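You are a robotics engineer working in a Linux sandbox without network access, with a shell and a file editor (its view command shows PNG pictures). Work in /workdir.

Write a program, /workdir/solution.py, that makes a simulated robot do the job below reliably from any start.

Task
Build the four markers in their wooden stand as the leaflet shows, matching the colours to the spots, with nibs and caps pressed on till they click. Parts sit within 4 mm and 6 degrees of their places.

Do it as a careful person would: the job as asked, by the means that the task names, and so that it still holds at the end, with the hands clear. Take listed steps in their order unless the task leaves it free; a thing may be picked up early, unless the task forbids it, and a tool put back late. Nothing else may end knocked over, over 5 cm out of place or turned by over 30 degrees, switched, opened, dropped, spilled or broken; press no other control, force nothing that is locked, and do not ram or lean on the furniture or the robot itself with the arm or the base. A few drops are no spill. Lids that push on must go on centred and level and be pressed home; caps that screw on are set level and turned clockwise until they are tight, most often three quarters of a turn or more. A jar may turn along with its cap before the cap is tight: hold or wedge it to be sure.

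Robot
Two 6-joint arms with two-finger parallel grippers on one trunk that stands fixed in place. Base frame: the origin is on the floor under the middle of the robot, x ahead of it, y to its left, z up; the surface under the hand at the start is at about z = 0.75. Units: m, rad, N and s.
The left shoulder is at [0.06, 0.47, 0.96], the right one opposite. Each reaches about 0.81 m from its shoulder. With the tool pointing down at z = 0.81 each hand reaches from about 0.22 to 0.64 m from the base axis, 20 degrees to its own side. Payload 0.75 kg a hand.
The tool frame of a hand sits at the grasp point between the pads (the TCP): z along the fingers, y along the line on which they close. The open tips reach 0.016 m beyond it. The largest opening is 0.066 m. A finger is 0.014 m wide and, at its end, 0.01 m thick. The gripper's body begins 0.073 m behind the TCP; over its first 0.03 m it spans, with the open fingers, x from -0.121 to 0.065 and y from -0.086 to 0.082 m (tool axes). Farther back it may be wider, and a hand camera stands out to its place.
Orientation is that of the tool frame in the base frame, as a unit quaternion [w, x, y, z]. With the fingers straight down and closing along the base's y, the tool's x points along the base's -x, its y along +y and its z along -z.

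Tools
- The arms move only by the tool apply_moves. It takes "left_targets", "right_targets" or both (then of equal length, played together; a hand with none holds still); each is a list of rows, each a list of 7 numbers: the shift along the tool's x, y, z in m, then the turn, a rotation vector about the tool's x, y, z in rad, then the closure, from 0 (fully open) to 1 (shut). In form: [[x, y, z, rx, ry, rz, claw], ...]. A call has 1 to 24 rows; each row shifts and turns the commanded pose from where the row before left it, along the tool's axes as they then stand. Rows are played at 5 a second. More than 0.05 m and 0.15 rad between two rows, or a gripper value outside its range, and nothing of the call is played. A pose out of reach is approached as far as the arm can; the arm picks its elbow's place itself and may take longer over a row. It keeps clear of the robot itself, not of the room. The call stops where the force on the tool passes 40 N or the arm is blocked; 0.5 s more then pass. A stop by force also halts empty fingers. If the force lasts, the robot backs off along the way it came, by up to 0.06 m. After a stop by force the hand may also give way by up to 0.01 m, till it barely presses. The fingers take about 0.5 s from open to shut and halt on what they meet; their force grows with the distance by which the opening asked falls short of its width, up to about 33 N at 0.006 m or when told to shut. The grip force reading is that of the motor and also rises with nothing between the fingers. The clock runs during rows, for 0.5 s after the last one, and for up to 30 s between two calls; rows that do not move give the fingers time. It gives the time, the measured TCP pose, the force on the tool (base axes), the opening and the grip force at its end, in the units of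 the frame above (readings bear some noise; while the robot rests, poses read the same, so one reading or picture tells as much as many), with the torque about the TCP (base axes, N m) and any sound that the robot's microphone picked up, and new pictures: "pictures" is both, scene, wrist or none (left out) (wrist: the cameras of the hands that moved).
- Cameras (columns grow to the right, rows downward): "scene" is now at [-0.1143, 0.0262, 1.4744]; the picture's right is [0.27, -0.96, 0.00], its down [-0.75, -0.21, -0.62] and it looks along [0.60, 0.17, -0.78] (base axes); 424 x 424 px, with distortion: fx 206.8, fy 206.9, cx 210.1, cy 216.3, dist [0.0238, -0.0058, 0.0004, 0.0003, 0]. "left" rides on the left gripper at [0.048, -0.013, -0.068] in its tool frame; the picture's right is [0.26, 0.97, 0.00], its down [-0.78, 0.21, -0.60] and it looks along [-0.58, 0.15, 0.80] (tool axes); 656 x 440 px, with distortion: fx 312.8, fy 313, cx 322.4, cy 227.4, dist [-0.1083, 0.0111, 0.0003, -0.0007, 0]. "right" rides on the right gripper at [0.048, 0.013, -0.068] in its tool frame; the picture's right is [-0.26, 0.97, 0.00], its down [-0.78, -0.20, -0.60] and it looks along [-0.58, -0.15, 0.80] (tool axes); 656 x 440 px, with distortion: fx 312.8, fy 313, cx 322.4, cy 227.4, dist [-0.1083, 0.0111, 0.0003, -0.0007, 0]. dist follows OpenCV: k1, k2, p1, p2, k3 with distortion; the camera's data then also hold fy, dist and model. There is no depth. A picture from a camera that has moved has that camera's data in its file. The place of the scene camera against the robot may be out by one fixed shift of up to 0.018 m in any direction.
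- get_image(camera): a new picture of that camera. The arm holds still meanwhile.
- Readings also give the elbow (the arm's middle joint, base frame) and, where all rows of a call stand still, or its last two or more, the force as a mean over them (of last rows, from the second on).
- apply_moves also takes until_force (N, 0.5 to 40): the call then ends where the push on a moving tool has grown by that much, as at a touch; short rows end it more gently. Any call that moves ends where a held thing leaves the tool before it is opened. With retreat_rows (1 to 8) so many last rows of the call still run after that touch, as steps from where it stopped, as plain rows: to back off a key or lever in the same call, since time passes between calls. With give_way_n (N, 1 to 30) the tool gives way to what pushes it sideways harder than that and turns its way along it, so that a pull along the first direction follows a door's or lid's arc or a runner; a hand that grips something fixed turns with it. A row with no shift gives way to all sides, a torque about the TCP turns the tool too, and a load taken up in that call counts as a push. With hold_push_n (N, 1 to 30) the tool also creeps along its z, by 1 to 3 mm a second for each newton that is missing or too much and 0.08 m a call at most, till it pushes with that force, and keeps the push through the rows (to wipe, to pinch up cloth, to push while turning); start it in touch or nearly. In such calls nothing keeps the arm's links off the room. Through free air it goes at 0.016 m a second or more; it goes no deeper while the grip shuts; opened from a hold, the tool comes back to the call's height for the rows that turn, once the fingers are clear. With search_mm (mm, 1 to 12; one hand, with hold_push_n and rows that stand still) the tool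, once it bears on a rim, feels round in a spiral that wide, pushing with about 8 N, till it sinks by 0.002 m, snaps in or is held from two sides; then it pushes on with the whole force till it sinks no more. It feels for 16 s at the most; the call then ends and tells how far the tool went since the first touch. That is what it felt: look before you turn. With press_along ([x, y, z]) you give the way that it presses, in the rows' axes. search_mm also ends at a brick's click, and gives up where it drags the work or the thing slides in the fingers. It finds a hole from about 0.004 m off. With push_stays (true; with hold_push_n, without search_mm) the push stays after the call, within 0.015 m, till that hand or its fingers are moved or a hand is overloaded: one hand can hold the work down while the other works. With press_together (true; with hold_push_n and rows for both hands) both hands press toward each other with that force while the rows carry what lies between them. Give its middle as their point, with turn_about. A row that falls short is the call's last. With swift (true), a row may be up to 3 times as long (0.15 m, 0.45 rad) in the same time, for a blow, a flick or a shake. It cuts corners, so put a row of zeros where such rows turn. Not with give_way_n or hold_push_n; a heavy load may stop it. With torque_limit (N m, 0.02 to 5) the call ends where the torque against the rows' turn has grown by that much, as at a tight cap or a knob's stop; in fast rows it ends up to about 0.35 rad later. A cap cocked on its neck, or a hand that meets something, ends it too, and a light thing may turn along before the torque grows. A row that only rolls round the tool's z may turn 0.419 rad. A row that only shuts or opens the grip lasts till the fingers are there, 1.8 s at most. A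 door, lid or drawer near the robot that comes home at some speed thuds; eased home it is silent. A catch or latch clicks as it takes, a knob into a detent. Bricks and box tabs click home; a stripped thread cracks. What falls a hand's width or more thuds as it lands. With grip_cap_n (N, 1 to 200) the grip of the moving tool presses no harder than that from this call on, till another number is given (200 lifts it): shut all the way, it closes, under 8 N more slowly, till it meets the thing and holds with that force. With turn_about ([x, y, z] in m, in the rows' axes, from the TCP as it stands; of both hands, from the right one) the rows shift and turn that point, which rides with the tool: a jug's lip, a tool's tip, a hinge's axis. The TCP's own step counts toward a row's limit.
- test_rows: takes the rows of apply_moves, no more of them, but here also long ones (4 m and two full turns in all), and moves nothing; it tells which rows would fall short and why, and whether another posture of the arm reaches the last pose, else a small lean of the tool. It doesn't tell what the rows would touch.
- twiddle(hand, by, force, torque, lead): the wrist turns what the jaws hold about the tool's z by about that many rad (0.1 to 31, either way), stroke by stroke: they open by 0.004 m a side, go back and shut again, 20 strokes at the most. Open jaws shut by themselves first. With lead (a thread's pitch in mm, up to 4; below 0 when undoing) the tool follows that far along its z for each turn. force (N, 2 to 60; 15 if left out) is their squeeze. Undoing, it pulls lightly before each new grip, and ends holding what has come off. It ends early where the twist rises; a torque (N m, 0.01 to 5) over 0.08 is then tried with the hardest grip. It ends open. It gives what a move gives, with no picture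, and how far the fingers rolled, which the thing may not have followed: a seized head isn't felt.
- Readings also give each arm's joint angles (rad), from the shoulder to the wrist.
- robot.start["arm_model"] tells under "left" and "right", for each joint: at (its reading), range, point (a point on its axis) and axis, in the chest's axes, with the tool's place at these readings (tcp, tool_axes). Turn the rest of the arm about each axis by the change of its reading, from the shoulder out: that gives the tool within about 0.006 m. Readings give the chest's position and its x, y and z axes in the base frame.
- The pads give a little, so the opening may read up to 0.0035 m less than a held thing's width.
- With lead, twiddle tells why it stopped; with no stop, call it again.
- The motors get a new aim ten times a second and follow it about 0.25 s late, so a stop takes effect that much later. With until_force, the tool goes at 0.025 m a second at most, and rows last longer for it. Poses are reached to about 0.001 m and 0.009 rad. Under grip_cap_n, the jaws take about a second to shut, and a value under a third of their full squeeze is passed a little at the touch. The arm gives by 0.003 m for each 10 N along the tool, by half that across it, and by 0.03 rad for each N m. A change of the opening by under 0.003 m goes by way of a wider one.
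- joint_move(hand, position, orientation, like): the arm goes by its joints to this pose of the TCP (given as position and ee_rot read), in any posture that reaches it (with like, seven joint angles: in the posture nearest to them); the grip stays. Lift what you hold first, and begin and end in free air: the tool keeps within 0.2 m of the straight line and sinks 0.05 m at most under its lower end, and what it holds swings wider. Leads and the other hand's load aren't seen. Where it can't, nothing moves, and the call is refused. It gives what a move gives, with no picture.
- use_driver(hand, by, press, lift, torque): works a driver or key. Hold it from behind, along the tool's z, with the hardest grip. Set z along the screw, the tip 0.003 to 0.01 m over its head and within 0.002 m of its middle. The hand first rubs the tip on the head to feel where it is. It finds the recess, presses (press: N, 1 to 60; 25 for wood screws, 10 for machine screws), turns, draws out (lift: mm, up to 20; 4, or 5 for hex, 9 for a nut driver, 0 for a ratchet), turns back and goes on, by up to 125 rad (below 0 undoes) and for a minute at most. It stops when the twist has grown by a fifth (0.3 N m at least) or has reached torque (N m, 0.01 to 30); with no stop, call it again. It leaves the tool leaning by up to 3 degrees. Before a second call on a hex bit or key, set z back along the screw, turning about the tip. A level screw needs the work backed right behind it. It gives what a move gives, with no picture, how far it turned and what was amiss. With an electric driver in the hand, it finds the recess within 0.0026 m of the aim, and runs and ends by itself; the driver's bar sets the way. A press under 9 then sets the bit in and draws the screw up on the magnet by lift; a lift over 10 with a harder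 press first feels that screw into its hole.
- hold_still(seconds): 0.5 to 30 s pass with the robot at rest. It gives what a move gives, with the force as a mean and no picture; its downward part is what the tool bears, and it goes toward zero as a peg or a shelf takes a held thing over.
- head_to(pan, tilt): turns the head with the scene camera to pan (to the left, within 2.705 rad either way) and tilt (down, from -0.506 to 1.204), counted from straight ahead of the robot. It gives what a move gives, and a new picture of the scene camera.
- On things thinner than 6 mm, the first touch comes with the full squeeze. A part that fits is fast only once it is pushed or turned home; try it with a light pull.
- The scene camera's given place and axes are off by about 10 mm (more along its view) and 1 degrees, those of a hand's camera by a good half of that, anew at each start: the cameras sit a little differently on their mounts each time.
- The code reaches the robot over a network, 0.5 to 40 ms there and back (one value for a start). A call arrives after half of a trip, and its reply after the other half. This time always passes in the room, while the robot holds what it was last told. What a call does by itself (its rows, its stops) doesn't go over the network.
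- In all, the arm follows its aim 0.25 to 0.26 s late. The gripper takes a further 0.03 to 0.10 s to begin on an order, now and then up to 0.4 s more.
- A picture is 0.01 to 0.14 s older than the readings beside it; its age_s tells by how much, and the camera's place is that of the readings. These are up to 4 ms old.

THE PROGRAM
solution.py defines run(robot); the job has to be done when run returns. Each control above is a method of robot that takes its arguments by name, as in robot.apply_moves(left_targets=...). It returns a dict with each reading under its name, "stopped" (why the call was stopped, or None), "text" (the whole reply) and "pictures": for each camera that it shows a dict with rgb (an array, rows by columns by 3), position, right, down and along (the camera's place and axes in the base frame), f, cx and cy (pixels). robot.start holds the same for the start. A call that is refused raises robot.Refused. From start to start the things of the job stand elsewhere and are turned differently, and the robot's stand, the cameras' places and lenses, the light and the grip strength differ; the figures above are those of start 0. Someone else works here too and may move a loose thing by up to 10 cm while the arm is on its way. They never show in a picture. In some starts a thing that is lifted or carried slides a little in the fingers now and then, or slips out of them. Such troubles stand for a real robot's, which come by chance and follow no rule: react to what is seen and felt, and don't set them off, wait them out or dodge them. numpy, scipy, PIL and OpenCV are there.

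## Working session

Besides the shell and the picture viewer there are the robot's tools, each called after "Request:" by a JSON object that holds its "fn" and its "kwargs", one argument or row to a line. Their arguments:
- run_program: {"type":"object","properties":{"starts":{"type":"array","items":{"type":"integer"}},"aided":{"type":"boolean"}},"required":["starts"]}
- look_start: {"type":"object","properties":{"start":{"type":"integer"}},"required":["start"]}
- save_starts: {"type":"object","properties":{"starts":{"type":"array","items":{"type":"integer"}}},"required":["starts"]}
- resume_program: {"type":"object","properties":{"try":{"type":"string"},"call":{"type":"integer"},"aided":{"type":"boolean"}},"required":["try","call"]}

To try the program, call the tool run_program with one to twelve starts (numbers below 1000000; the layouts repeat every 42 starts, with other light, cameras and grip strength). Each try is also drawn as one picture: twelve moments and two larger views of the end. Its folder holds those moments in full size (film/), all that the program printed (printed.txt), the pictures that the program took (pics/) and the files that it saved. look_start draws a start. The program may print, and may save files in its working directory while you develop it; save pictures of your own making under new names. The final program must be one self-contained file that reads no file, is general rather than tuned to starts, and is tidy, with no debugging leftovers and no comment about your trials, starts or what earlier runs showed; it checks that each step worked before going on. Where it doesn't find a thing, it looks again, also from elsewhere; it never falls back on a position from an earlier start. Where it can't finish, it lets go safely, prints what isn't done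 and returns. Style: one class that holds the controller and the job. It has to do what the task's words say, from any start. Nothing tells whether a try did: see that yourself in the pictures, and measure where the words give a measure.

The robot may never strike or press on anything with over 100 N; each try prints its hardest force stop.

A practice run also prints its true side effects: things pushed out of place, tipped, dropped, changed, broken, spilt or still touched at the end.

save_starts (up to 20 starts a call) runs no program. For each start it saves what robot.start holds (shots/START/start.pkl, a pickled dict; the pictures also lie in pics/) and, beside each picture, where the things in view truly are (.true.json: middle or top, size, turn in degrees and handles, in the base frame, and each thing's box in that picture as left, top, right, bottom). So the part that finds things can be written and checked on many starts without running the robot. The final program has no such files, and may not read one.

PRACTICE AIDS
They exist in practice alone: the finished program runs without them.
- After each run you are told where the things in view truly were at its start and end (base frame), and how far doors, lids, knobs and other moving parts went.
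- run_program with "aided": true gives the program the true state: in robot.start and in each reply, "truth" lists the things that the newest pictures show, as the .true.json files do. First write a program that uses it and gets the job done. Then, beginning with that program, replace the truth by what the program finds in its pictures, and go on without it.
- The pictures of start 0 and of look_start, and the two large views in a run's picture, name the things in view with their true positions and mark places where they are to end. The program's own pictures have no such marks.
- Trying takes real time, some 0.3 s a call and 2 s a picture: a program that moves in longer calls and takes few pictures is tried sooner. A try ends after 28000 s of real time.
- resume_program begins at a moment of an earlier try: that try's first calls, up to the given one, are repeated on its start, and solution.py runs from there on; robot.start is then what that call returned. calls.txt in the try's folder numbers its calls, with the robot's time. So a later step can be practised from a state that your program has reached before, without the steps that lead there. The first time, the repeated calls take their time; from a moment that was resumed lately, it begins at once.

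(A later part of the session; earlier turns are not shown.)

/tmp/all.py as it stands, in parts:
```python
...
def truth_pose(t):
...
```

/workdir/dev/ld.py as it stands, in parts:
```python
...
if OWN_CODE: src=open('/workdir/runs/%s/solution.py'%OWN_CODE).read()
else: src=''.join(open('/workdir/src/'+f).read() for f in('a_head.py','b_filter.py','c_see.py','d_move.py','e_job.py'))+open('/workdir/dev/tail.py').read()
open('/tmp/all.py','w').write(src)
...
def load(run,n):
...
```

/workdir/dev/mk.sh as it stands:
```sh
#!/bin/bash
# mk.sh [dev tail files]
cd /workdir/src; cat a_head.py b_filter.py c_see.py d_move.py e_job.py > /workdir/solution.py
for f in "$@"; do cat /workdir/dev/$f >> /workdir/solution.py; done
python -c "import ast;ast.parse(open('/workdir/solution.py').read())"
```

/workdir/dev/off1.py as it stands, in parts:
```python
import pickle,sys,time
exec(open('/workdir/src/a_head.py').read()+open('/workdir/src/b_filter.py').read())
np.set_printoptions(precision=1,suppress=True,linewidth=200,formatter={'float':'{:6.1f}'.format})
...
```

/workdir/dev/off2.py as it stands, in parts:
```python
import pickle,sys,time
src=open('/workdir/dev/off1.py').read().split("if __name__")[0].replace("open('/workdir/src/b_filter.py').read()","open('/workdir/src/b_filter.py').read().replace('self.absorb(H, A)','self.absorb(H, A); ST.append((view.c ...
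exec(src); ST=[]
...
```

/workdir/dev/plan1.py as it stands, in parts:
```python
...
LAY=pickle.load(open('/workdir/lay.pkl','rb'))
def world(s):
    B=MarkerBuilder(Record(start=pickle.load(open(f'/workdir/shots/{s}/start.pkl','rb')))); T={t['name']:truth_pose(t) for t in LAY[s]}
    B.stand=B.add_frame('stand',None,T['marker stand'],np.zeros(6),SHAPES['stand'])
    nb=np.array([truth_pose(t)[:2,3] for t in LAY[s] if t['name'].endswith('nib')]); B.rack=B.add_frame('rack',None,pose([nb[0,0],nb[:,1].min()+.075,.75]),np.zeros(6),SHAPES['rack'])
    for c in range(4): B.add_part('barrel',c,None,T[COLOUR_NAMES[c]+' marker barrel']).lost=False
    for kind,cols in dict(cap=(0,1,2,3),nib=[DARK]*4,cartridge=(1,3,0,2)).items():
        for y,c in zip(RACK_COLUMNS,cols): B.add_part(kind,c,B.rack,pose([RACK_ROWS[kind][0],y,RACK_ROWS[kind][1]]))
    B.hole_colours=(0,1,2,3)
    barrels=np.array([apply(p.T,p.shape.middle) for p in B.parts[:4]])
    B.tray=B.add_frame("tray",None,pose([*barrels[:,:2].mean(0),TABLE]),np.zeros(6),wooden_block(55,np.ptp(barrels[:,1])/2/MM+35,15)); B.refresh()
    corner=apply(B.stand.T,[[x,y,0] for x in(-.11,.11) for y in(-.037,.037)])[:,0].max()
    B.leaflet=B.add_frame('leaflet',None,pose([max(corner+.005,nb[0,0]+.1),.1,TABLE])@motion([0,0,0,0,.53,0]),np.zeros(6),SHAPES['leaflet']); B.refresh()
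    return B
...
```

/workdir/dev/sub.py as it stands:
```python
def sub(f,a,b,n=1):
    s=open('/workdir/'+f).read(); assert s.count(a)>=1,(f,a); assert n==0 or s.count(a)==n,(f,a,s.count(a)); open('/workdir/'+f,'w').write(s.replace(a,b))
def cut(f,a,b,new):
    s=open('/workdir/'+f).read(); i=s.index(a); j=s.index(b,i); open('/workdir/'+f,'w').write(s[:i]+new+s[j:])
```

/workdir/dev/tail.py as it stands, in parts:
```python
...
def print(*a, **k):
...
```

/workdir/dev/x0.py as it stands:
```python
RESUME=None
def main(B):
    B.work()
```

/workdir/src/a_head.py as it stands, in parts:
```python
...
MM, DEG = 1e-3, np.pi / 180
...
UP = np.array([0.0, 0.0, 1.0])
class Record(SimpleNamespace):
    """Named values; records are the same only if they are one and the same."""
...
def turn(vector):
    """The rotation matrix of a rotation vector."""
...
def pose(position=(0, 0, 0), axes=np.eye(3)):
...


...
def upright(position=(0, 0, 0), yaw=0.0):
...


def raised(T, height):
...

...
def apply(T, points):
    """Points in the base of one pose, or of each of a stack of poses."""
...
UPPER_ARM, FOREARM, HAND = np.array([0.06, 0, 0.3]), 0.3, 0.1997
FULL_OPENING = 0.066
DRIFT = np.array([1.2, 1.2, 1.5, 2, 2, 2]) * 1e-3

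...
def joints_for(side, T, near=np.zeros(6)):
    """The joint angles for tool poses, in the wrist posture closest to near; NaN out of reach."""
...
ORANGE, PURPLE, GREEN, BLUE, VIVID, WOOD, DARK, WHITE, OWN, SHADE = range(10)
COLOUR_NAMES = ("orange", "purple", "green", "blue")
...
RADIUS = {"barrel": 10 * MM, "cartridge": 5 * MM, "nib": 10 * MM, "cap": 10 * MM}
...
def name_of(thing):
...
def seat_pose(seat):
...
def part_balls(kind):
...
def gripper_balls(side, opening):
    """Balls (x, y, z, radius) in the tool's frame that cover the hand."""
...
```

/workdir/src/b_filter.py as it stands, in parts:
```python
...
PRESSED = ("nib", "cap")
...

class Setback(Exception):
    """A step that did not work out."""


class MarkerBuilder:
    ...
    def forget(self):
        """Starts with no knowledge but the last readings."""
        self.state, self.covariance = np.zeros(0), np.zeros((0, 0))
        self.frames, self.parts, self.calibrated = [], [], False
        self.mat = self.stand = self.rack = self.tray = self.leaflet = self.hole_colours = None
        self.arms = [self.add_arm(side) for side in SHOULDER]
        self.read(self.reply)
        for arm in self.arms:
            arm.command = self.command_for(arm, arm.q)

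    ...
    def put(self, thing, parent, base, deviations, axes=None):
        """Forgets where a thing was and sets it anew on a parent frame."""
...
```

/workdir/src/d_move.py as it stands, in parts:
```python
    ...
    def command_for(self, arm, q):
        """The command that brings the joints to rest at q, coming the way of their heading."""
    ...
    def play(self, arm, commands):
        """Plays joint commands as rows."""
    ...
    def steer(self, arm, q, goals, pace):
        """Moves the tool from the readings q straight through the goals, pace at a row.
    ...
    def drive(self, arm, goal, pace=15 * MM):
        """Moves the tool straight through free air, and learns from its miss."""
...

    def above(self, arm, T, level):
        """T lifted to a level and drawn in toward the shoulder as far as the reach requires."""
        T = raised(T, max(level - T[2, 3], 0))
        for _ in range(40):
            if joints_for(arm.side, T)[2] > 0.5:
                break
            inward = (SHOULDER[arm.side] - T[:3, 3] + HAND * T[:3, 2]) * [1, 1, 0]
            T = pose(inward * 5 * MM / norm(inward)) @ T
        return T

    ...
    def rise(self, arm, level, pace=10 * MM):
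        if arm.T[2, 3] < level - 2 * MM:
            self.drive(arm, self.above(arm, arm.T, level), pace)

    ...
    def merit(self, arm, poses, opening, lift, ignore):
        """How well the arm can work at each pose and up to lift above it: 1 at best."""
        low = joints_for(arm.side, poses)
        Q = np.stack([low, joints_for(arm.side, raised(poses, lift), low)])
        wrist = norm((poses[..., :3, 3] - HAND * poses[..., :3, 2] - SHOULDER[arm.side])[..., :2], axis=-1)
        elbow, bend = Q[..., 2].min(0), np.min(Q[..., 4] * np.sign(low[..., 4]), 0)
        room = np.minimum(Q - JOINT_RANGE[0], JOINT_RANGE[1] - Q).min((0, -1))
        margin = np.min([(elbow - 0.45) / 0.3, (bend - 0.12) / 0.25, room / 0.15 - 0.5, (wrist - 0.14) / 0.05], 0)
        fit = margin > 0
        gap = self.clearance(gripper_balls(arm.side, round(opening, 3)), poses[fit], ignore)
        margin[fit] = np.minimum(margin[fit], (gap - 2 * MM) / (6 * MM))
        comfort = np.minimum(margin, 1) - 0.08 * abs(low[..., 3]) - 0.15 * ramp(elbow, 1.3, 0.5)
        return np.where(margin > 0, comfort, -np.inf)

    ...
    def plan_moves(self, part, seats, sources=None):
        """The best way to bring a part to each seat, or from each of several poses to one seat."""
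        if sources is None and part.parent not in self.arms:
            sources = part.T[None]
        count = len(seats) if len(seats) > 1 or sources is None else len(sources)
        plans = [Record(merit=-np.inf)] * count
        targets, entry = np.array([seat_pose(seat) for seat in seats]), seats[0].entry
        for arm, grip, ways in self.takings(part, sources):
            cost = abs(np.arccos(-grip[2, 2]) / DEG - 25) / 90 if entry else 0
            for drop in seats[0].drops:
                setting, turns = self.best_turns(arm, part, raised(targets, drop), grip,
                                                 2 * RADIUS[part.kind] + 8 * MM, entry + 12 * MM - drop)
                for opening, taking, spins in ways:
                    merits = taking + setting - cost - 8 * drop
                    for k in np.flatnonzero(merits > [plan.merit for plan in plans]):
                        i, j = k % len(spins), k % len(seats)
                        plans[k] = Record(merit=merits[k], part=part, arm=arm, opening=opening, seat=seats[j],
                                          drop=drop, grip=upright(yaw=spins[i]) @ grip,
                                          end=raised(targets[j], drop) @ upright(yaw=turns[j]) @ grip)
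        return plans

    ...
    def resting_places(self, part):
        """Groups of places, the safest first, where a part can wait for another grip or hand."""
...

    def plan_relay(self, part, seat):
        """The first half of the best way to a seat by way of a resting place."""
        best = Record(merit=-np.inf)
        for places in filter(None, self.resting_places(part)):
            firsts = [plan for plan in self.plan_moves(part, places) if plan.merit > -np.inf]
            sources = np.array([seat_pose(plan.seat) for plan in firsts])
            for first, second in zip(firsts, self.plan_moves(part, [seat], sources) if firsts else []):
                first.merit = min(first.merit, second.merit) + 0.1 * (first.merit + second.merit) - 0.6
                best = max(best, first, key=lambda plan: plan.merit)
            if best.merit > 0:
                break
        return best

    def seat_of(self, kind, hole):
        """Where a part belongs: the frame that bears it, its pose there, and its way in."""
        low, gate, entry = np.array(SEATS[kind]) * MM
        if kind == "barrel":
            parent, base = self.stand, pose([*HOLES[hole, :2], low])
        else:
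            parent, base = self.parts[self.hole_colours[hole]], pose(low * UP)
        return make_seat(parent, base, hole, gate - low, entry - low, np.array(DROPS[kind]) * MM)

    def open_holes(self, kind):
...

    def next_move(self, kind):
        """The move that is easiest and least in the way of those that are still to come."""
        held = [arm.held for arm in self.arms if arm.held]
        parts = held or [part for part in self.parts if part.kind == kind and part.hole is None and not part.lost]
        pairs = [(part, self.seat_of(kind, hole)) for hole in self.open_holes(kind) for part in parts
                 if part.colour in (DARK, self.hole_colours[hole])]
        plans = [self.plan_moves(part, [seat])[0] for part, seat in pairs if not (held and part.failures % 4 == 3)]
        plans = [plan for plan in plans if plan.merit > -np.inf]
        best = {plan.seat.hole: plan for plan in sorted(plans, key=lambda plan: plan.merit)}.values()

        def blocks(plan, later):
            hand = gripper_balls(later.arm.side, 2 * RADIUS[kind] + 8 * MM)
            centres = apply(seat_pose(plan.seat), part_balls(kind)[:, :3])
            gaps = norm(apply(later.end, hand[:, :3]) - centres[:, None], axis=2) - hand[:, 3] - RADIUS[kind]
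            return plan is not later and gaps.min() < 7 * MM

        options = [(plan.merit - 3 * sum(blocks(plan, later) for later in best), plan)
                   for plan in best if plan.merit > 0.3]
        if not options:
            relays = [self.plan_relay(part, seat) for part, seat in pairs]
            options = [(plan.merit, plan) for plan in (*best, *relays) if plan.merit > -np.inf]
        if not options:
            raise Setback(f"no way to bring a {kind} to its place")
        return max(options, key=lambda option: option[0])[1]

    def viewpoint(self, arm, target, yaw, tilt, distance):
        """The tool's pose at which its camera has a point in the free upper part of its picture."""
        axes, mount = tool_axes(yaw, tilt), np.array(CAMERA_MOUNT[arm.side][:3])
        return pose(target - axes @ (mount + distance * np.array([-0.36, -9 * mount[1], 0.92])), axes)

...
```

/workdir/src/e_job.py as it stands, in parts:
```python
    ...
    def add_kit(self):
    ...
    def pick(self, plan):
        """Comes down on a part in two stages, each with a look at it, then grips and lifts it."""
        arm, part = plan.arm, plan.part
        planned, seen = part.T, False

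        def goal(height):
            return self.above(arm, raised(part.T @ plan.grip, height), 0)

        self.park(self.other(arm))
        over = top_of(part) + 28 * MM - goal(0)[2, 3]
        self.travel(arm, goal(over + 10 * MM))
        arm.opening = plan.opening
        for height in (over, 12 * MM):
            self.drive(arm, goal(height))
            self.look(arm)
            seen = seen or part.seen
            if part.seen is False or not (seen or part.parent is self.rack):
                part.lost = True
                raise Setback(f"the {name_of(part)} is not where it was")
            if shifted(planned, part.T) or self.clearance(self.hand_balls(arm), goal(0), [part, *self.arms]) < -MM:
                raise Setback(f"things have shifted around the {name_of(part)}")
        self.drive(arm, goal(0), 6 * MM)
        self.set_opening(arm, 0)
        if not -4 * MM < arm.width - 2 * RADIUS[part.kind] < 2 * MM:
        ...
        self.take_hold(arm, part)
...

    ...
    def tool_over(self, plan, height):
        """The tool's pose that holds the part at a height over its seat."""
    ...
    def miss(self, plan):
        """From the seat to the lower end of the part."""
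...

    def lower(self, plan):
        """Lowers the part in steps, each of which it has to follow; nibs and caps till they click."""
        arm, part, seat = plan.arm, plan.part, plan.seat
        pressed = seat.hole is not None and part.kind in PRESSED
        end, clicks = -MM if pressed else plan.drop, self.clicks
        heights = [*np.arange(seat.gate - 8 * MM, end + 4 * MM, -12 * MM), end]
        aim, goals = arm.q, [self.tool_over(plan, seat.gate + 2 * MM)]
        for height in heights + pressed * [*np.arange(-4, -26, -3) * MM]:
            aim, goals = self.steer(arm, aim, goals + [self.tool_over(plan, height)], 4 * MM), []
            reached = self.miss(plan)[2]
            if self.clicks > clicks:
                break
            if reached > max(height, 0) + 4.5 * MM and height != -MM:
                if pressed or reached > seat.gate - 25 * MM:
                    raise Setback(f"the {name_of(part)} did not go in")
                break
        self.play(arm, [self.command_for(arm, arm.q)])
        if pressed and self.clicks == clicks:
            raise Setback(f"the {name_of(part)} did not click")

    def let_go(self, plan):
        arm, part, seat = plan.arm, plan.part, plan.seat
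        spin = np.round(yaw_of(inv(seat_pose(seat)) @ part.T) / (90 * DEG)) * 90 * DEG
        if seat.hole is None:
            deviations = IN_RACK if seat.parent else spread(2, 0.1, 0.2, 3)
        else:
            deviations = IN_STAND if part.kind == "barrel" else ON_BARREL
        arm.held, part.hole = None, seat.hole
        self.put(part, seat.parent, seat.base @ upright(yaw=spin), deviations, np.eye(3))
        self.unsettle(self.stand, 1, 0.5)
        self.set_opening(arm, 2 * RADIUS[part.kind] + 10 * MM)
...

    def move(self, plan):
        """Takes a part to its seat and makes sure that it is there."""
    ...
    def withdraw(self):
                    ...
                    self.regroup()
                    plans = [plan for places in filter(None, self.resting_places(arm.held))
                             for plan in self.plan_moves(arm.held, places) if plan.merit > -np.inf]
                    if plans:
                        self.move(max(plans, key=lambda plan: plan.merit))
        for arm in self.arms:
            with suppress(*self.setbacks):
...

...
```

```bash
cd /workdir; cat > /tmp/e2.py <<'E'
import sys; sys.path.insert(0,'/workdir/dev')
from sub import *
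cut('src/e_job.py','    def lower(self','    def let_go','''    def lower(self, plan):
        """Lowers the part in steps, each of which it has to follow; nibs and caps till they click."""
        arm, part, seat = plan.arm, plan.part, plan.seat
        pressed = seat.hole is not None and part.kind in PRESSED
        end, clicks = -MM if pressed else plan.drop, self.clicks
        heights = [*np.arange(seat.gate - 8 * MM, end + 4 * MM, -12 * MM), end]
        aim, goals = arm.q, [self.tool_over(plan, seat.gate + 2 * MM)]

        def stuck():
            return self.clicks == clicks and self.miss(plan)[2] > max(height, 0) + 3.5 * MM

        for height in heights + pressed * [*np.arange(-4, -26, -3) * MM]:
            goal = self.tool_over(plan, height)
            aim, goals = self.steer(arm, aim, goals + [goal], 4 * MM), []
            if stuck() and self.miss(plan)[2] < max(seat.drops) + MM:
                break
            back = np.arctan2(*-self.miss(plan)[1::-1])
            for swerve in (0, 120, 240, 60, 300, 180) if seat.gate else ():
                if stuck():
                    aside = pose(turn(UP * (back + swerve * DEG)) @ [2.5 * MM, 0, 0])
                    aim = self.steer(arm, aim, [aside @ goal], 2 * MM)
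            if stuck():
                raise Setback(f"the {name_of(part)} did not go in")
            if self.clicks > clicks:
                break
        self.play(arm, [self.command_for(arm, arm.q)])
        if pressed and self.clicks == clicks:
            raise Setback(f"the {name_of(part)} did not click")

''')
sub('src/e_job.py','''            return self.above(arm, raised(part.T @ plan.grip, height), 0)
''','''            return self.above(arm, raised(part.T @ plan.grip, height), 0, LEAST_BEND)
''')
sub('src/e_job.py','goal(0), [part, *self.arms]) < -MM:','goal(0), [part, *self.arms]) < -2 * MM:')
sub('src/d_move.py','''    def above(self, arm, T, level):
        """T lifted to a level and drawn in toward the shoulder as far as the reach requires."""''','''    def above(self, arm, T, level, bend=0.5):
        """T lifted to a level, and drawn in toward the shoulder till the elbow has that bend."""''')
sub('src/d_move.py','''            if joints_for(arm.side, T)[2] > 0.5:
                break
            inward''','''            if joints_for(arm.side, T)[2] > bend:
                break
            inward''')
sub('src/d_move.py','self.drive(arm, self.above(arm, arm.T, level), pace)','self.drive(arm, self.above(arm, arm.T, level, LEAST_BEND), pace)')
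sub('src/a_head.py','FULL_OPENING = 0.066\n','FULL_OPENING, LEAST_BEND = 0.066, 0.35\n')
sub('src/d_move.py','''        margin = np.min([(elbow - 0.45) / 0.3, (bend''','''        spare = elbow - LEAST_BEND - 0.1 * self.caution
        margin = np.min([spare / 0.3, (bend''')
sub('src/d_move.py','(gap - 2 * MM) / (6 * MM))','(gap / MM + 1 - 3 * self.caution) / 6)')
sub('src/b_filter.py','self.frames, self.parts, self.calibrated = [], [], False','self.frames, self.parts, self.calibrated, self.caution = [], [], False, 1')
cut('src/d_move.py','    def plan_relay(','    def seat_of','''    def plan_relay(self, part, seat):
        """The first half of the best way to a seat by way of a resting place."""
        best = NO_PLAN
        for places in filter(None, self.resting_places(part)):
            firsts = [plan for plan in self.plan_moves(part, places) if plan is not NO_PLAN]
            sources = np.array([seat_pose(plan.seat) for plan in firsts])
            for first, second in zip(firsts, self.plan_moves(part, [seat], sources) if firsts else []):
                first.merit = min(first.merit, second.merit) + 0.1 * (first.merit + second.merit) - 0.6
                first.sequel = second
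                best = best_of([best, first])
            if best.merit > 0:
                break
        return best

''')
cut('src/d_move.py','    def next_move(','    def viewpoint','''    def plan_hole(self, kind, hole):
        """The best move toward filling a hole. A grip that keeps failing is given up."""
        seat, held = self.seat_of(kind, hole), [arm.held for arm in self.arms if arm.held]
        parts = [part for part in held or self.parts
                 if part.kind == kind and part.hole is None and part.colour in (DARK, self.hole_colours[hole])]
        best = best_of(self.plan_moves(part, [seat])[0] for part in parts if not (held and part.failures % 4 == 3))
        if best.merit < 0.3:
            best = best_of([best, *(self.plan_relay(part, seat) for part in parts)])
        return best

    def next_move(self, kind):
        """The move that is easiest and least in the way of those that are still to come."""
        def blocks(plan, later):
            plan, later = plan.sequel or plan, later.sequel or later
            hand = gripper_balls(later.arm.side, 2 * RADIUS[kind] + 8 * MM)
            centres = apply(seat_pose(plan.seat), part_balls(kind)[:, :3])
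            gaps = norm(apply(later.end, hand[:, :3]) - centres[:, None], axis=2) - hand[:, 3] - RADIUS[kind]
            return plan is not later and gaps.min() < 7 * MM

        plans = []
        for hole in self.open_holes(kind):
            for self.caution in (1, 0):
                plan = self.plan_hole(kind, hole)
                if plan is not NO_PLAN:
                    plans.append(plan)
                    break
        self.caution = 1
        if not plans:
            raise Setback(f"no way to bring a {kind} to its place")
        return max(plans, key=lambda plan: plan.merit - 3 * sum(blocks(plan, later) for later in plans))

''')
sub('src/d_move.py','plans = [Record(merit=-np.inf)] * count','plans = [NO_PLAN] * count')
sub('src/d_move.py','drop=drop, grip=upright(yaw=spins[i]) @ grip,','drop=drop, grip=upright(yaw=spins[i]) @ grip, sequel=None,')
sub('src/b_filter.py','''class Setback(''','''NO_PLAN = Record(merit=-np.inf)


def best_of(plans):
    return max([NO_PLAN, *plans], key=lambda plan: plan.merit)


class Setback(''')
sub('src/b_filter.py','}\n\n\nNO_PLAN','}\nNO_PLAN')
sub('src/e_job.py','''                    plans = [plan for places in filter(None, self.resting_places(arm.held))
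                             for plan in self.plan_moves(arm.held, places) if plan.merit > -np.inf]
                    if plans:
                        self.move(max(plans, key=lambda plan: plan.merit))
''','''                    plan = best_of(plan for places in filter(None, self.resting_places(arm.held))
                                   for plan in self.plan_moves(arm.held, places))
                    if plan is not NO_PLAN:
                        self.move(plan)
''')
cut('dev/plan1.py',"    B.stand=B.add_frame","    B.hole_colours",'''    nb=np.array([truth_pose(t)[:2,3] for t in LAY[s] if t['name'].endswith('nib')])
    B.add_kit(); B.put(B.stand,None,pose(rng.normal(0,SD,3)*[1,1,0])@T['marker stand'],np.zeros(6)); B.put(B.rack,None,pose([nb[0,0],nb[:,1].min()+.075,.75]),np.zeros(6))
    for c in range(4): B.put(B.parts[c],None,T[COLOUR_NAMES[c]+' marker barrel'],np.zeros(6))
    for kind,cols in dict(cap=(0,1,2,3),cartridge=(1,3,0,2)).items():
        for p,c in zip([p for p in B.parts if p.kind==kind],cols): p.colour=c
''')
sub('dev/plan1.py',"def world(s):","SD=float(os.environ.get('SD',0)); rng=np.random.default_rng(int(os.environ.get('SEED',0)))\ndef world(s):")
sub('dev/plan1.py',"MarkerBuilder(Record(start=","MarkerBuilder(Record(Refused=KeyError,start=")
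E
python /tmp/e2.py; (python dev/plan1.py $(seq 0 20) > /tmp/p1.txt &  python dev/plan1.py $(seq 21 41) > /tmp/p2.txt; wait); cat /tmp/p1.txt /tmp/p2.txt
```

```text
 0 | l60 l60 l60 l70 | l25 l45 r55 r55 | r45 r55 r55 r55 | l25 l25 l35 r55 12s
 1 | l60 l60 l60 l60 | l25 l25 l25 l25 | l45 l55 l45 l45 | l25 l25 l25 l25 14s
 2 | l60 l60 l60 l60 | l35 r45 l45 r55 | r45 r55 r45 r55 | l25 l25 l35 r60 13s
 3 | l60 l70 l80 l80 | r25 r25 r35 r55 | r45 r55 r45 r45 | r25 r35 r45 r25 15s
 4 | l60 l60 l80 l80 | r25 l25 l55 r25 | r55 r45 r45 r45 | l25 r25 l25 r25 14s
 5 | l60 l70 l60 l70 | r25 l25 r25 r55 | r55 r45 r45 r45 | l25 r25 l25 r25 14s
 6 | l60 l60 l70 l70 | r45 r55 r60 r25>R l55 | l45>S l55 r55 r45 r55 | l25 l45 r25>R l45 r60 32s
 7 | l60 l60 l60 l60 | r25 r25 r25 r25 | r45 r45 r45 r45 | l25 r25 l25 r25 20s
 8 | l60 l60 l60 l70 | l25 l25 l35 r45 | r45 l45 l45 r45 | l25 l25 l25 l35 19s
 9 | l60 l60 l60 l60 | l25 l25 l35 r45 | r55 r45 r45 l45v0.4 | l25 l25 l25 r25 22s
10 | l60 l60 l60 l60 | r25 r25 r25 r45 | r45 r45 r45 r55 | l25 r25 r25 r25 17s
11 | l60 l60 l60 l60 | r25 l25 r25 r35 | r45 r45 r45 r45 | l25 l25 r25 r25 18s
12 | l60 l60 l60 l60 | r25 r25 l35 r55 | r55 r55 r45 r45 | r25 r25 l25 l35 16s
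13 | l60 l60 l60 l60 | l35 l45 r45 r45 | r45 r45 r55 r45 | l25 l25 l45 r60 13s
14 | l60 l60 l60 l70 | l35 l45v0.6 r45 r25>R l35 | r45 l25>S l55 r35>S l55 r25>S l55 | l25 l25 l35 l45 61s
15 | l60 l60 l60 l60v0.3 | l25 l25 l25 l35 | l45 r45 l45 l45 | l25 l25 l25 l25 18s
16 | l60 l60 l60 l70 | r25 l25 r35 l55v0.6 | r45 r45 r45 r25>R l55 | l25 r25 l25 r35 17s
17 | l70 l70 l70>S l20 l60 | r25 r25 r35 r35 | r45 r45 r45 r45 | r25 l25 r35 r25 20s
18 | l60 l60 l60 l60 | l25 l25 r35 r55 | l45 r55 r45 r45 | l25 l25 l25 l35 20s
19 | l60 l60 l70 l80 | r25 r25 r25 l35 | r45 r45 r45 r45 | r25 r25 r35 r25 15s
20 | l60 l60 l70 l60 | r25 r35 r35 r45 | r45 r45 r45 r45 | r25 r45 r35 r25 16s
21 | l60 l60 l70 l70 | l25 r25 r35 r55 | r55 r45 r45 r45 | l25 l25 r25 l35 20s
22 | l60 l60 l70 l60v0.5 | l25 l45 l55 r60 | l45 r55 r55 r55 | l25 l25 l35 r60 19s
23 | l60 l70 l60 l60 | r25 r25 r35 r45 | r45 r55 r45 r45 | r25 r25 r45 r35 14s
24 | l60 l70>S l20 l70 l70 | r45 r45 r55 r60 | r45 r55 r45 r45 | l35 r45 l45 r45 18s
25 | l60 l60 l60 l60 | l25 r25 r35 l45 | r45 r45 r45 r45 | l25 l25 r25 l25 14s
26 | l60 l70 l70 l80 | r35 r45 r45 r55 | r45 r45 r45 r55 | r35 r45 r45 r55 11s
27 | l70 l60 l60 l60 | r55 l45v0.6 r25>R l45 r60 | l55 r25>R:0.2 l55 r25>R:0.2 l55 r45 | l25 l35 l45 r55 31s
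28 | l60 l60 l60 l60 | r25 r25 r35 r55 | r55 r45 r45 r45 | r25 l25 r25 r35 15s
29 | l70 l70 l70 l70 | r25 r25 r25 r35 | r45 r45 r45 r55 | r25 r25 r25 l35 14s
30 | l80>S l20 l60 l60 l80 | r25 r25 r25 r35 | r55 r45 r45 r45 | r25 r25 r25 l25 25s
31 | l60 l60 l70>S l20 l70 | l25 r35 l35 r35 | r45 r45 r45 r45 | l25 l25 r35 l35 19s
32 | l60 l60 l60 l70 | l25 l45 l55v0.5 r60 | l45 l45v0.7 r45 r25>R:0.2 l45v0.6 | l25 l25 l35 r45 16s
33 | l60 l60 l60 l80 | r25 r25 r25 l35 | r45 r55 r45 r45 | r25 r25 r45 r25 15s
34 | l80>S l20 l60 l80 l80 | r35 r35 l35 r35 | r45 r45 r45 r45 | l25 r35 l35 r45 16s
35 | l60 l60 l60 l60 | l25 l25 l25 l35 | l25>S!V l45 l45 r45 r45 | l25 l25 l25 l25 34s
36 | l60 l60 l60 l70v0.7 | l25 l25 l35 r35 | r45 r45 r45 r45 | l25 l25 l25 l35 20s
37 | l70 l70 l70>S l20 l60 | r35 r35 r45 r55 | r45 r55 r45 r45 | r35 l35 r45 r45 20s
38 | l80>S l35 l80>S r50 l80 l70 | r45 r45 r45 r35 | r45 r45 r45 r45 | r35 r45 r45 r45 22s
39 | l60 l60 l70 l70 | l55 r25>R l55 r25>R l55 r60 | r35>S l55 r35>S l55 r25>S l55 r25>S l55 | r25>S l25 r25>S l25 l45 l35 84s
40 | l80>S l20 l60 l80 l80 | r25 r25 r25 r25 | r45 r45 r45 r45 | r25 r25 l25 r25 18s
41 | l60 l60 l60 l60 | l25 l25 l25 l35 | r45 r55 r25>R l45 l25>R l45 | l25 l25 l25v0.6 l25 31s
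```

```bash
cd /workdir; python - <<'E'
import pickle
L=pickle.load(open('lay.pkl','rb'))
for s in (6,2):
    print([(t['name'][:14],t['centre'],t['yaw']) for t in L[s] if 'stand' in t['name'] or 'barrel' in t['name']])
E
dev/mk.sh tail.py x0.py
```

```text
[('marker stand', [0.561, 0.089, 0.768], 165.0), ('orange marker ', [0.51, 0.328, 0.775], -83.0), ('purple marker ', [0.512, 0.425, 0.775], -90.0), ('green marker b', [0.512, 0.275, 0.775], -90.0), ('blue marker ba', [0.512, 0.375, 0.775], -90.0)]
[('marker stand', [0.5, 0.107, 0.768], 166.0), ('orange marker ', [0.462, 0.375, 0.775], -90.0), ('purple marker ', [0.462, 0.475, 0.775], -90.0), ('green marker b', [0.466, 0.329, 0.775], -87.0), ('blue marker ba', [0.462, 0.411, 0.775], -89.0)]
```

Request:
{"fn": "run_program", "kwargs": {
  "starts": [174,165,164,141],
  "aided": true
}}

```text
start 174: the program ran to its end; ended at 947 s after 721 calls; force stops 0; side effects: none; picture: runs/023_start174/film.png
truly, at the start (base frame, m): marker stand middle [0.561, 0.089, 0.768], turned 165.0 degrees; orange marker barrel middle [0.51, 0.328, 0.775], turned -83.0 degrees; orange ink cartridge middle [0.57, -0.105, 0.802], turned -90.0 degrees; purple marker barrel middle [0.512, 0.425, 0.775], turned -90.0 degrees; purple ink cartridge middle [0.57, -0.205, 0.802], turned -90.0 degrees; green marker barrel middle [0.512, 0.275, 0.775], turned -90.0 degrees; green ink cartridge middle [0.57, -0.055, 0.802], turned -90.0 degrees; blue marker barrel middle [0.512, 0.375, 0.775], turned -90.0 degrees; blue ink cartridge middle [0.57, -0.155, 0.802], turned -90.0 degrees; marker nib middle [0.51, -0.055, 0.797], turned -90.0 degrees; orange round cap middle [0.45, -0.205, 0.789], turned -90.0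 degrees; marker nib middle [0.51, -0.105, 0.797], turned -90.0 degrees; purple round cap middle [0.45, -0.155, 0.789], turned -90.0 degrees; marker nib middle [0.51, -0.155, 0.797], turned -90.0 degrees; green round cap middle [0.45, -0.105, 0.789], turned -90.0 degrees; marker nib middle [0.51, -0.205, 0.797], turned -90.0 degrees
truly, at the end (base frame, m): marker stand middle [0.561, 0.088, 0.768], turned 164.0 degrees; orange marker barrel middle [0.637, 0.059, 0.802], turned -106.0 degrees; purple marker barrel middle [0.585, 0.074, 0.802], turned -105.0 degrees; green marker barrel middle [0.534, 0.088, 0.802], turned -106.0 degrees; blue marker barrel middle [0.481, 0.103, 0.802], turned -107.0 degrees; marker nib middle [0.637, 0.059, 0.865], turned -63.0 degrees; orange round cap middle [0.637, 0.059, 0.883], turned 59.0 degrees; purple round cap middle [0.585, 0.074, 0.883], turned -76.0 degrees; marker nib middle [0.534, 0.088, 0.865], turned -166.0 degrees; green round cap middle [0.534, 0.088, 0.883], turned -46.0 degrees; marker nib middle [0.585, 0.074, 0.865], turned -166.0 degrees; blue round cap middle [0.481, 0.103, 0.883], turned -77.0 degrees; wooden pumpkin middle [0.46, 0.58, 0.775], turned -90.0 degrees; wooden pumpkin middle [0.46, 0.64, 0.775], turned -90.0 degrees; crimper frame middle [0.483, -0.585, 0.803], turned -90.0 degrees; plywood bat middle [0.508, 0.572, 0.772], turned -90.0 degrees
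SUMMARY ['#55 refused', '#93 refused', '#130 refused', '#166 refused', '#284 refused']
t=947 calls=716 cpu=135

start 165: the program ran to its end; ended at 1239 s after 918 calls; force stops 0; side effects: none; picture: runs/023_start165/film.png
truly, at the start (base frame, m): marker stand middle [0.576, 0.118, 0.768], turned -66.0 degrees; orange marker barrel middle [0.515, 0.324, 0.775], turned -92.0 degrees; orange ink cartridge middle [0.57, -0.105, 0.802], turned -90.0 degrees; purple marker barrel middle [0.508, 0.423, 0.775], turned -91.0 degrees; purple ink cartridge middle [0.57, -0.205, 0.802], turned -90.0 degrees; green marker barrel middle [0.507, 0.267, 0.775], turned -92.0 degrees; green ink cartridge middle [0.57, -0.055, 0.802], turned -90.0 degrees; blue marker barrel middle [0.507, 0.378, 0.775], turned -89.0 degrees; blue ink cartridge middle [0.57, -0.155, 0.802], turned -90.0 degrees; marker nib middle [0.51, -0.055, 0.797], turned -90.0 degrees; orange round cap middle [0.45, -0.205, 0.789], turned -90.0 degrees; marker nib middle [0.51, -0.105, 0.797], turned -90.0 degrees; purple round cap middle [0.45, -0.155, 0.789], turned -90.0 degrees; marker nib middle [0.51, -0.155, 0.797], turned -90.0 degrees; green round cap middle [0.45, -0.105, 0.789], turned -90.0 degrees; marker nib middle [0.51, -0.205, 0.797], turned -90.0 degrees
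truly, at the end (base frame, m): marker stand middle [0.578, 0.115, 0.768], turned -67.0 degrees; orange marker barrel middle [0.554, 0.192, 0.802], turned -157.0 degrees; purple marker barrel middle [0.575, 0.143, 0.802], turned -67.0 degrees; green marker barrel middle [0.596, 0.093, 0.802], turned -67.0 degrees; blue marker barrel middle [0.618, 0.044, 0.802], turned -157.0 degrees; marker nib middle [0.554, 0.192, 0.865], turned 9.0 degrees; orange round cap middle [0.554, 0.192, 0.883], turned 68.0 degrees; marker nib middle [0.575, 0.143, 0.865], turned -112.0 degrees; purple round cap middle [0.575, 0.143, 0.883], turned -98.0 degrees; marker nib middle [0.596, 0.093, 0.865], turned -127.0 degrees; green round cap middle [0.596, 0.093, 0.883], turned -20.0 degrees; marker nib middle [0.618, 0.044, 0.865], turned -142.0 degrees; blue round cap middle [0.618, 0.044, 0.883], turned -52.0 degrees; wooden pumpkin middle [0.46, 0.58, 0.775], turned -90.0 degrees; wooden pumpkin middle [0.46, 0.64, 0.775], turned -90.0 degrees; crimper frame middle [0.483, -0.585, 0.803], turned -90.0 degrees
SUMMARY ['#55 refused', '#411 refused', '#550 refused']
t=1239 calls=915 cpu=201

start 164: the program ran to its end; ended at 932 s after 701 calls; force stops 0; side effects: none; picture: runs/023_start164/film.png
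truly, at the start (base frame, m): marker stand middle [0.57, -0.004, 0.768], turned 138.0 degrees; orange marker barrel middle [0.511, 0.211, 0.775], turned -89.0 degrees; orange ink cartridge middle [0.57, -0.205, 0.802], turned -90.0 degrees; purple marker barrel middle [0.512, 0.325, 0.775], turned -90.0 degrees; purple ink cartridge middle [0.57, -0.305, 0.802], turned -90.0 degrees; green marker barrel middle [0.512, 0.175, 0.775], turned -90.0 degrees; green ink cartridge middle [0.57, -0.155, 0.802], turned -90.0 degrees; blue marker barrel middle [0.51, 0.282, 0.775], turned -92.0 degrees; blue ink cartridge middle [0.57, -0.255, 0.802], turned -90.0 degrees; marker nib middle [0.51, -0.155, 0.797], turned -90.0 degrees; orange round cap middle [0.45, -0.305, 0.789], turned -90.0 degrees; marker nib middle [0.51, -0.205, 0.797], turned -90.0 degrees; purple round cap middle [0.45, -0.255, 0.789], turned -90.0 degrees; marker nib middle [0.51, -0.255, 0.797], turned -90.0 degrees; green round cap middle [0.45, -0.205, 0.789], turned -90.0 degrees; marker nib middle [0.51, -0.305, 0.797], turned -90.0 degrees
truly, at the end (base frame, m): marker stand middle [0.571, -0.007, 0.768], turned 137.0 degrees; orange marker barrel middle [0.626, -0.067, 0.802], turned 137.0 degrees; purple marker barrel middle [0.586, -0.03, 0.802], turned -132.0 degrees; green marker barrel middle [0.546, 0.006, 0.802], turned 137.0 degrees; blue marker barrel middle [0.507, 0.043, 0.802], turned -133.0 degrees; orange round cap middle [0.626, -0.067, 0.883], turned -176.0 degrees; purple round cap middle [0.586, -0.03, 0.883], turned -132.0 degrees; marker nib middle [0.507, 0.043, 0.865], turned -162.0 degrees; green round cap middle [0.546, 0.006, 0.883], turned 168.0 degrees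; blue round cap middle [0.507, 0.043, 0.883], turned 17.0 degrees; wooden pumpkin middle [0.46, 0.54, 0.775], turned -90.0 degrees; wooden pumpkin middle [0.46, 0.48, 0.775], turned -90.0 degrees; bearing cap middle [0.455, -0.55, 0.759], turned -90.0 degrees; bearing cap middle [0.455, -0.495, 0.759], turned -90.0 degrees; plywood gravestone middle [0.508, 0.552, 0.779], turned -90.0 degrees; thumb nut middle [0.44, -0.43, 0.757], turned -90.0 degrees
SUMMARY []
t=932 calls=701 cpu=123

start 141: the program ran to its end; ended at 781 s after 565 calls; force stops 3, the hardest at 55 N; side effects: refill green barrel is still touched; picture: runs/023_start141/film.png
truly, at the start (base frame, m): marker stand middle [0.288, 0.229, 0.768], turned -104.0 degrees; orange marker barrel middle [0.362, 0.425, 0.775], turned -90.0 degrees; orange ink cartridge middle [0.42, -0.005, 0.802], turned -90.0 degrees; purple marker barrel middle [0.364, 0.516, 0.775], turned -84.0 degrees; purple ink cartridge middle [0.42, -0.105, 0.802], turned -90.0 degrees; green marker barrel middle [0.357, 0.383, 0.775], turned -94.0 degrees; green ink cartridge middle [0.42, 0.045, 0.802], turned -90.0 degrees; blue marker barrel middle [0.362, 0.475, 0.775], turned -90.0 degrees; blue ink cartridge middle [0.42, -0.055, 0.802], turned -90.0 degrees; marker nib middle [0.36, 0.045, 0.797], turned -90.0 degrees; orange round cap middle [0.3, -0.105, 0.789], turned -90.0 degrees; marker nib middle [0.36, -0.005, 0.797], turned -90.0 degrees; purple round cap middle [0.3, -0.055, 0.789], turned -90.0 degrees; marker nib middle [0.36, -0.055, 0.797], turned -90.0 degrees; green round cap middle [0.3, -0.005, 0.789], turned -90.0 degrees; marker nib middle [0.36, -0.105, 0.797],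 turned -90.0 degrees
truly, at the end (base frame, m): marker stand middle [0.356, 0.222, 0.768], turned -89.0 degrees; orange marker barrel middle [0.362, 0.303, 0.802], turned -90.0 degrees; orange ink cartridge middle [0.42, -0.005, 0.802], turned -90.0 degrees; purple marker barrel middle [0.363, 0.25, 0.802], turned 1.0 degrees; purple ink cartridge middle [0.42, -0.105, 0.802], turned -90.0 degrees; green marker barrel middle [0.253, 0.301, 0.761], turned 46.0 degrees; green ink cartridge middle [0.42, 0.045, 0.802], turned -90.0 degrees; blue marker barrel middle [0.45, 0.246, 0.762], turned -122.0 degrees; blue ink cartridge middle [0.42, -0.055, 0.802], turned -90.0 degrees; marker nib middle [0.36, 0.045, 0.797], turned -90.0 degrees; orange round cap middle [0.3, -0.105, 0.789], turned -90.0 degrees; marker nib middle [0.36, -0.005, 0.797], turned -90.0 degrees; purple round cap middle [0.3, -0.055, 0.789], turned -90.0 degrees; marker nib middle [0.36, -0.055, 0.797], turned -90.0 degrees; green round cap middle [0.3, -0.005, 0.789], turned -90.0 degrees; marker nib middle [0.36, -0.105, 0.797], turned -90.0 degrees
25 refused', '#125 row 16 steps farther than a row can; nothing moved', '#133 refused', '#133 row 10 steps farther than a row can; nothing moved', '#136 refused', '#137 ol passed its limit at 55 N (the readings are from after the stop); the commanded pose is now the measured one', '#180 refused', '#181 refused', '#228 refused', '#228 row 1 steps farther than a row can; nothing moved', '#233 refused', '#234 refused', '#245 refused', '#245 row 22 steps farther than a row can; nothing moved', '#245 refused', '#245 row 1 steps farther than a row can; nothing moved', '#252 refused', '#253 refused', '#254 refused', '#265 refused', '#265 row 13 steps farther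 than a row can; nothing moved', '#265 refused', '#265 row 1 steps farther than a row can; nothing moved', '#271 refused', '#272 refused', '#273 refused', '#279 refused', '#279 row 1 steps farther than a row can; nothing moved', '#279 refused', '#279 row 1 steps farther than a row can; nothing moved', '#285 refused', '#286 refused', '#287 refused', '#296 refused', '#296 row 2 steps farther than a row can; nothing moved', '#305 refused', '#306 refused', '#307 refused', '#313 the green barrel or its seat has shifted', '#313 refused', '#313 row 1 steps farther than a row can; nothing moved', '#320 refused', '#321 refused', '#332 refused', '#332 row 7 steps farther than a row can; nothing moved', '#332 refused', '#332 row 1 steps farther than a row can; nothing moved', '#338 refused', '#339 refused', '#340 refused', '#346 the stand is not where it was', '#346 refused', '#346 row 4 steps farther than a row can; nothing moved', '#347 ol passed its limit at 48 N (the readings are from after the stop); the commanded pose is now the measured one', '#353 refused', '#383 refused', '#384 refused', '#394 refused', '#394 row 22 steps farther than a row can; nothing moved', '#401 refused', '#402 refused', '#403 refused', '#409 the green barrel or its seat has shifted', '#453 refused', '#492 refused', '#493 refused', '#504 refused', '#504 row 22 steps farther than a row can; nothing moved', '#505 ol passed its limit at 47 N (the readings are from after the stop); the commanded pose is now the measured one', '#510 refused', '#510 row 15 steps farther than a row can; nothing moved', '#510 refused', '#510 row 16 steps farther than a row can; nothing moved', '#510  green cap, blue cap, nib, nib, nib, nib, purple cartridge, blue cartridge, orange cartridge, green cartridge.', '#512 refused',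 '#512 refused']
t=781 calls=512 cpu=94
```

```bash
cd /workdir; cut -c1-190 runs/023_start141/dev.txt | head -90 | tail -75
```

```text
 #66 look r jump[-1.5 0.8 0.2] R? SY n4 miss [] pubarr e[-0.4 1.6 0.1] z59 t23 sh0.81 stan e[-0.7 1.3 -0.1] z0 t0
Setback: the purple barrel or its seat has shifted
REGROUP #66
MOVE #69 pubarr left tilt 38 h 81 drop 0 hole 1 merit 1.81 t=101
 #81 look l jump[0.5 0.7 0.2] R? SY n4 miss [] pubarr e[-0.3 0.2 1.5] z57 t5 sh0.54 stan e[-0.8 1.0 -0.1] z0 t0
 #82 look r jump[-0.7 -0.1 -1.0] R? SY n1 miss [] pubarr e[-0.5 0.1 1.4] z57 t5 sh0.71 stan e[-1.0 0.9 -0.1] z0 t0
 #84 look l jump[-0.1 -0.1 -0.1] R? SY n3 miss [] pubarr e[-0.3 0.3 0.6] z47 t2 sh0.54 stan e[-0.9 0.8 -0.1] z0 t0
 #85 look r jump[-0.4 -0.0 -0.3] R? SY n1 miss [] pubarr e[-0.3 0.3 0.6] z47 t2 sh0.67 stan e[-1.0 0.7 -0.1] z0 t0
 #87 look r jump[0.4 -0.4 -0.2] R? SY n1 miss [] pubarr e[-0.9 -0.0 1.0] z39 t2 sh0.62 stan e[-1.1 0.6 -0.1] z0 t0
  LOWER #87 est miss [-1.3 0.2]
 #88 steer miss[1.1 -1.0 -0.5] rot[0.2 0.1 0.0] F[1.0, -4.3, 4.2] [1.3 -1.2 19.5]
 #89 steer miss[0.8 -0.6 -1.0] rot[0.1 -0.1 -0.1] F[0.5, -3.0, 4.1] [1.0 -0.5 7.0]
 #90 steer miss[0.6 -0.9 0.3] rot[-0.0 -0.1 -0.3] F[1.5, -4.6, 9.4] [0.8 -0.8 0.4]
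 #95 look r jump[-0.1 -0.1 -0.4] R? SY n1 miss [] pubarr e[-0.4 -0.0 0.1] z8 t0 sh0.76 stan e[-0.7 0.6 -0.1] z0 t0
MOVE #95 blbarr left tilt 60 h 75 drop 0 hole 3 merit 0.94 t=133
 #103 look l jump[0.4 -0.2 -0.1] R? S? n3 miss [] blbarr e[0.4 1.3 -0.7] z-19 t90 sh0.79 stan e[-0.8 0.5 -0.1] z0 t0
 #105 look l jump[0.0 0.1 0.4] R? S? n3 miss [] blbarr e[0.4 1.3 -0.6] z-19 t90 sh0.72 stan e[-0.8 0.5 -0.1] z0 t0
 #109 look l jump[0.1 -0.1 0.1] R? S? n3 miss [] blbarr e[0.8 2.6 -2.1] z31 t90 sh0.74 stan e[-0.8 0.5 -0.1] z0 t0
   refused after #111 it found no way there; nothing moved
   #112 None ["left hand out of reach, approached as far as the arm can: row 7 (row 7: the arm can't take that pose from this posture; short by 0.008 m and 0.035 rad)"]
   refused after #112 it found no way there; nothing moved
   #113 None ["left hand out of reach, approached as far as the arm can: row 1 (row 1: the arm can't take that pose from this posture; short by 0.01 m and 0.052 rad)"]
 #117 look l jump[-0.1 0.2 -1.1] RY S? n5 miss [] blbarr e[-0.2 0.9 1.1] z121 t25 sh0.66 stan e[-0.8 0.5 -0.1] z0 t0
 #118 look r jump[-0.1 0.5 0.3] RY SY n6 miss [] blbarr e[0.7 0.9 1.2] z121 t25 shNone stan e[-1.0 0.7 -0.2] z0 t0
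   #119 None ['left hand out of reach, approached as far as the arm can: row 17 (row 17: joint 4 at its end (1 is at the shoulder); short by 0.012 m and 0.052 rad)']
 #120 look l jump[-0.0 -0.6 0.3] RY S? n8 miss [] blbarr e[-0.2 0.6 -0.3] z57 t26 sh0.66 stan e[-0.8 0.7 -0.1] z0 t0
 #121 look r jump[-0.5 -0.1 0.0] RY SY n7 miss [] blbarr e[-1.7 1.6 -0.2] z57 t26 sh0.83 stan e[-0.9 0.7 -0.1] z0 t0
   #122 None ['left hand out of reach, approached as far as the arm can: row 2 (row 2: joint 4 at its end (1 is at the shoulder); short by 0.018 m and 0.122 rad)']
   #123 None ["left hand out of reach, approached as far as the arm can: row 1 (row 1: the arm can't take that pose from this posture; short by 0.015 m and 0.087 rad)"]
   #124 None ['left hand out of reach, approached as far as the arm can: row 2 (row 2: joint 4 at its end (1 is at the shoulder); short by 0.003 m and 0.017 rad)']
 #125 look r jump[-0.2 -0.0 -0.1] RY SY n7 miss [] blbarr e[-2.0 0.7 0.7] z46 t29 sh0.8 stan e[-0.9 0.8 -0.1] z0 t0
   refused after #125 row 16 steps farther than a row can; nothing moved
Setback: row 16 steps farther than a row can; nothing moved
REGROUP #125
   #126 None ['left hand out of reach, approached as far as the arm can: row 1 (row 1: joint 4 at its end (1 is at the shoulder); short by 0.01 m and 0.105 rad)']
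   #127 None ['left hand out of reach, approached as far as the arm can: row 2 (row 2: joint 4 at its end (1 is at the shoulder); short by 0.02 m and 0.122 rad)']
   #128 None ['left hand out of reach, approached as far as the arm can: row 1 (row 1: joint 4 at its end (1 is at the shoulder); short by 0.009 m and 0.052 rad)']
MOVE #130 blbarr left tilt 60 h 78 drop 0 hole 3 merit 1.50 t=181
   refused after #133 row 10 steps farther than a row can; nothing moved
Setback: row 10 steps farther than a row can; nothing moved
REGROUP #133
   #134 None ['left hand out of reach, approached as far as the arm can: row 1 (row 1: joint 4 at its end (1 is at the shoulder); short by 0.018 m and 0.07 rad)']
MOVE #135 blbarr left tilt 60 h 78 drop 0 hole 3 merit 1.50 t=187
   #136 None ['left hand out of reach, approached as far as the arm can: row 1 (row 1: joint 4 at its end (1 is at the shoulder); short by 0.012 m and 0.052 rad)']
   refused after #136 it found no way there; nothing moved
   #137 stopped in row 8 (left hand): the force on the tool passed its limit at 55 N (the readings are from after the stop); the commanded pose is now the measured one ['stops so far: 1, the
Setback: stopped in row 8 (left hand): the force on the tool passed its limit at 55 N (the readings are from after the stop); the commanded pose is now the measured one
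REGROUP #137
   #138 None ['stops so far: 1, the hardest at 55 N']
   #139 None ['stops so far: 1, the hardest at 55 N']
MOVE #139 blbarr left tilt 60 h 78 drop 0 hole None merit 1.72 t=194
   #140 None ['stops so far: 1, the hardest at 55 N']
   #141 None ['stops so far: 1, the hardest at 55 N']
   #142 None ['stops so far: 1, the hardest at 55 N']
   #143 None ['stops so far: 1, the hardest at 55 N']
   #144 None ['stops so far: 1, the hardest at 55 N']
   #145 None ['stops so far: 1, the hardest at 55 N']
   #146 None ['stops so far: 1, the hardest at 55 N']
   #147 None ['stops so far: 1, the hardest at 55 N']
 #148 look l jump[0.0 0.0 0.0] R? S? n0 miss ['blbarr'] blbarr e[-15.4 10.2 -9.3] z131 t29 sh0.24 stan e[-11.9 -15.2 -0.1] z0 t0
 #149 look r jump[-0.7 0.1 -1.3] RY SY n2 miss ['blbarr'] blbarr e[-15.4 10.2 -9.4] z131 t29 sh0.11 stan e[-1.9 -0.0 -0.1] z0 t0
   #150 None ['stops so far: 1, the hardest at 55 N']
 #151 look l jump[0.0 0.0 0.0] R? S? n0 miss ['blbarr'] blbarr e[-16.3 9.3 -10.6] z30 t29 sh0.26 stan e[-1.9 -0.0 -0.1] z0 t0
 #152 look r jump[-0.7 0.7 0.5] RY SY n2 miss ['blbarr'] blbarr e[-15.3 9.3 -10.6] z30 t29 sh0.19 stan e[-1.8 0.0 -0.2] z0 t0
   #153 None ['stops so far: 1, the hardest at 55 N']
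 #154 look r jump[0.0 0.2 0.2] RY SY n2 miss ['blbarr'] blbarr e[-16.1 10.1 -10.7] z18 t29 sh0.19 stan e[-1.9 0.0 -0.2] z0 t0
   #155 None ['stops so far: 1, the hardest at 55 N']
   #156 None ['stops so far: 1, the hardest at 55 N']
 #157 look r jump[-0.6 0.1 -0.1] RY SY n2 miss ['blbarr'] blbarr e[-15.6 9.9 -10.0] z14 t29 sh0.18 stan e[-1.9 0.1 -0.2] z0 t0
  LOWER #157 est miss [-0.1 -1.0]
   #158 None ['stops so far: 1, the hardest at 55 N']
 #158 steer miss[0.9 -2.2 1.2] rot[0.0 -0.1 0.0] F[-9.5, 4.2, 7.7] [1.1 -2.3 1.2]
   #159 None ['stops so far: 1, the hardest at 55 N']
   #160 None ['stops so far: 1, the hardest at 55 N']
   #161 None ['stops so far: 1, the hardest at 55 N']
```

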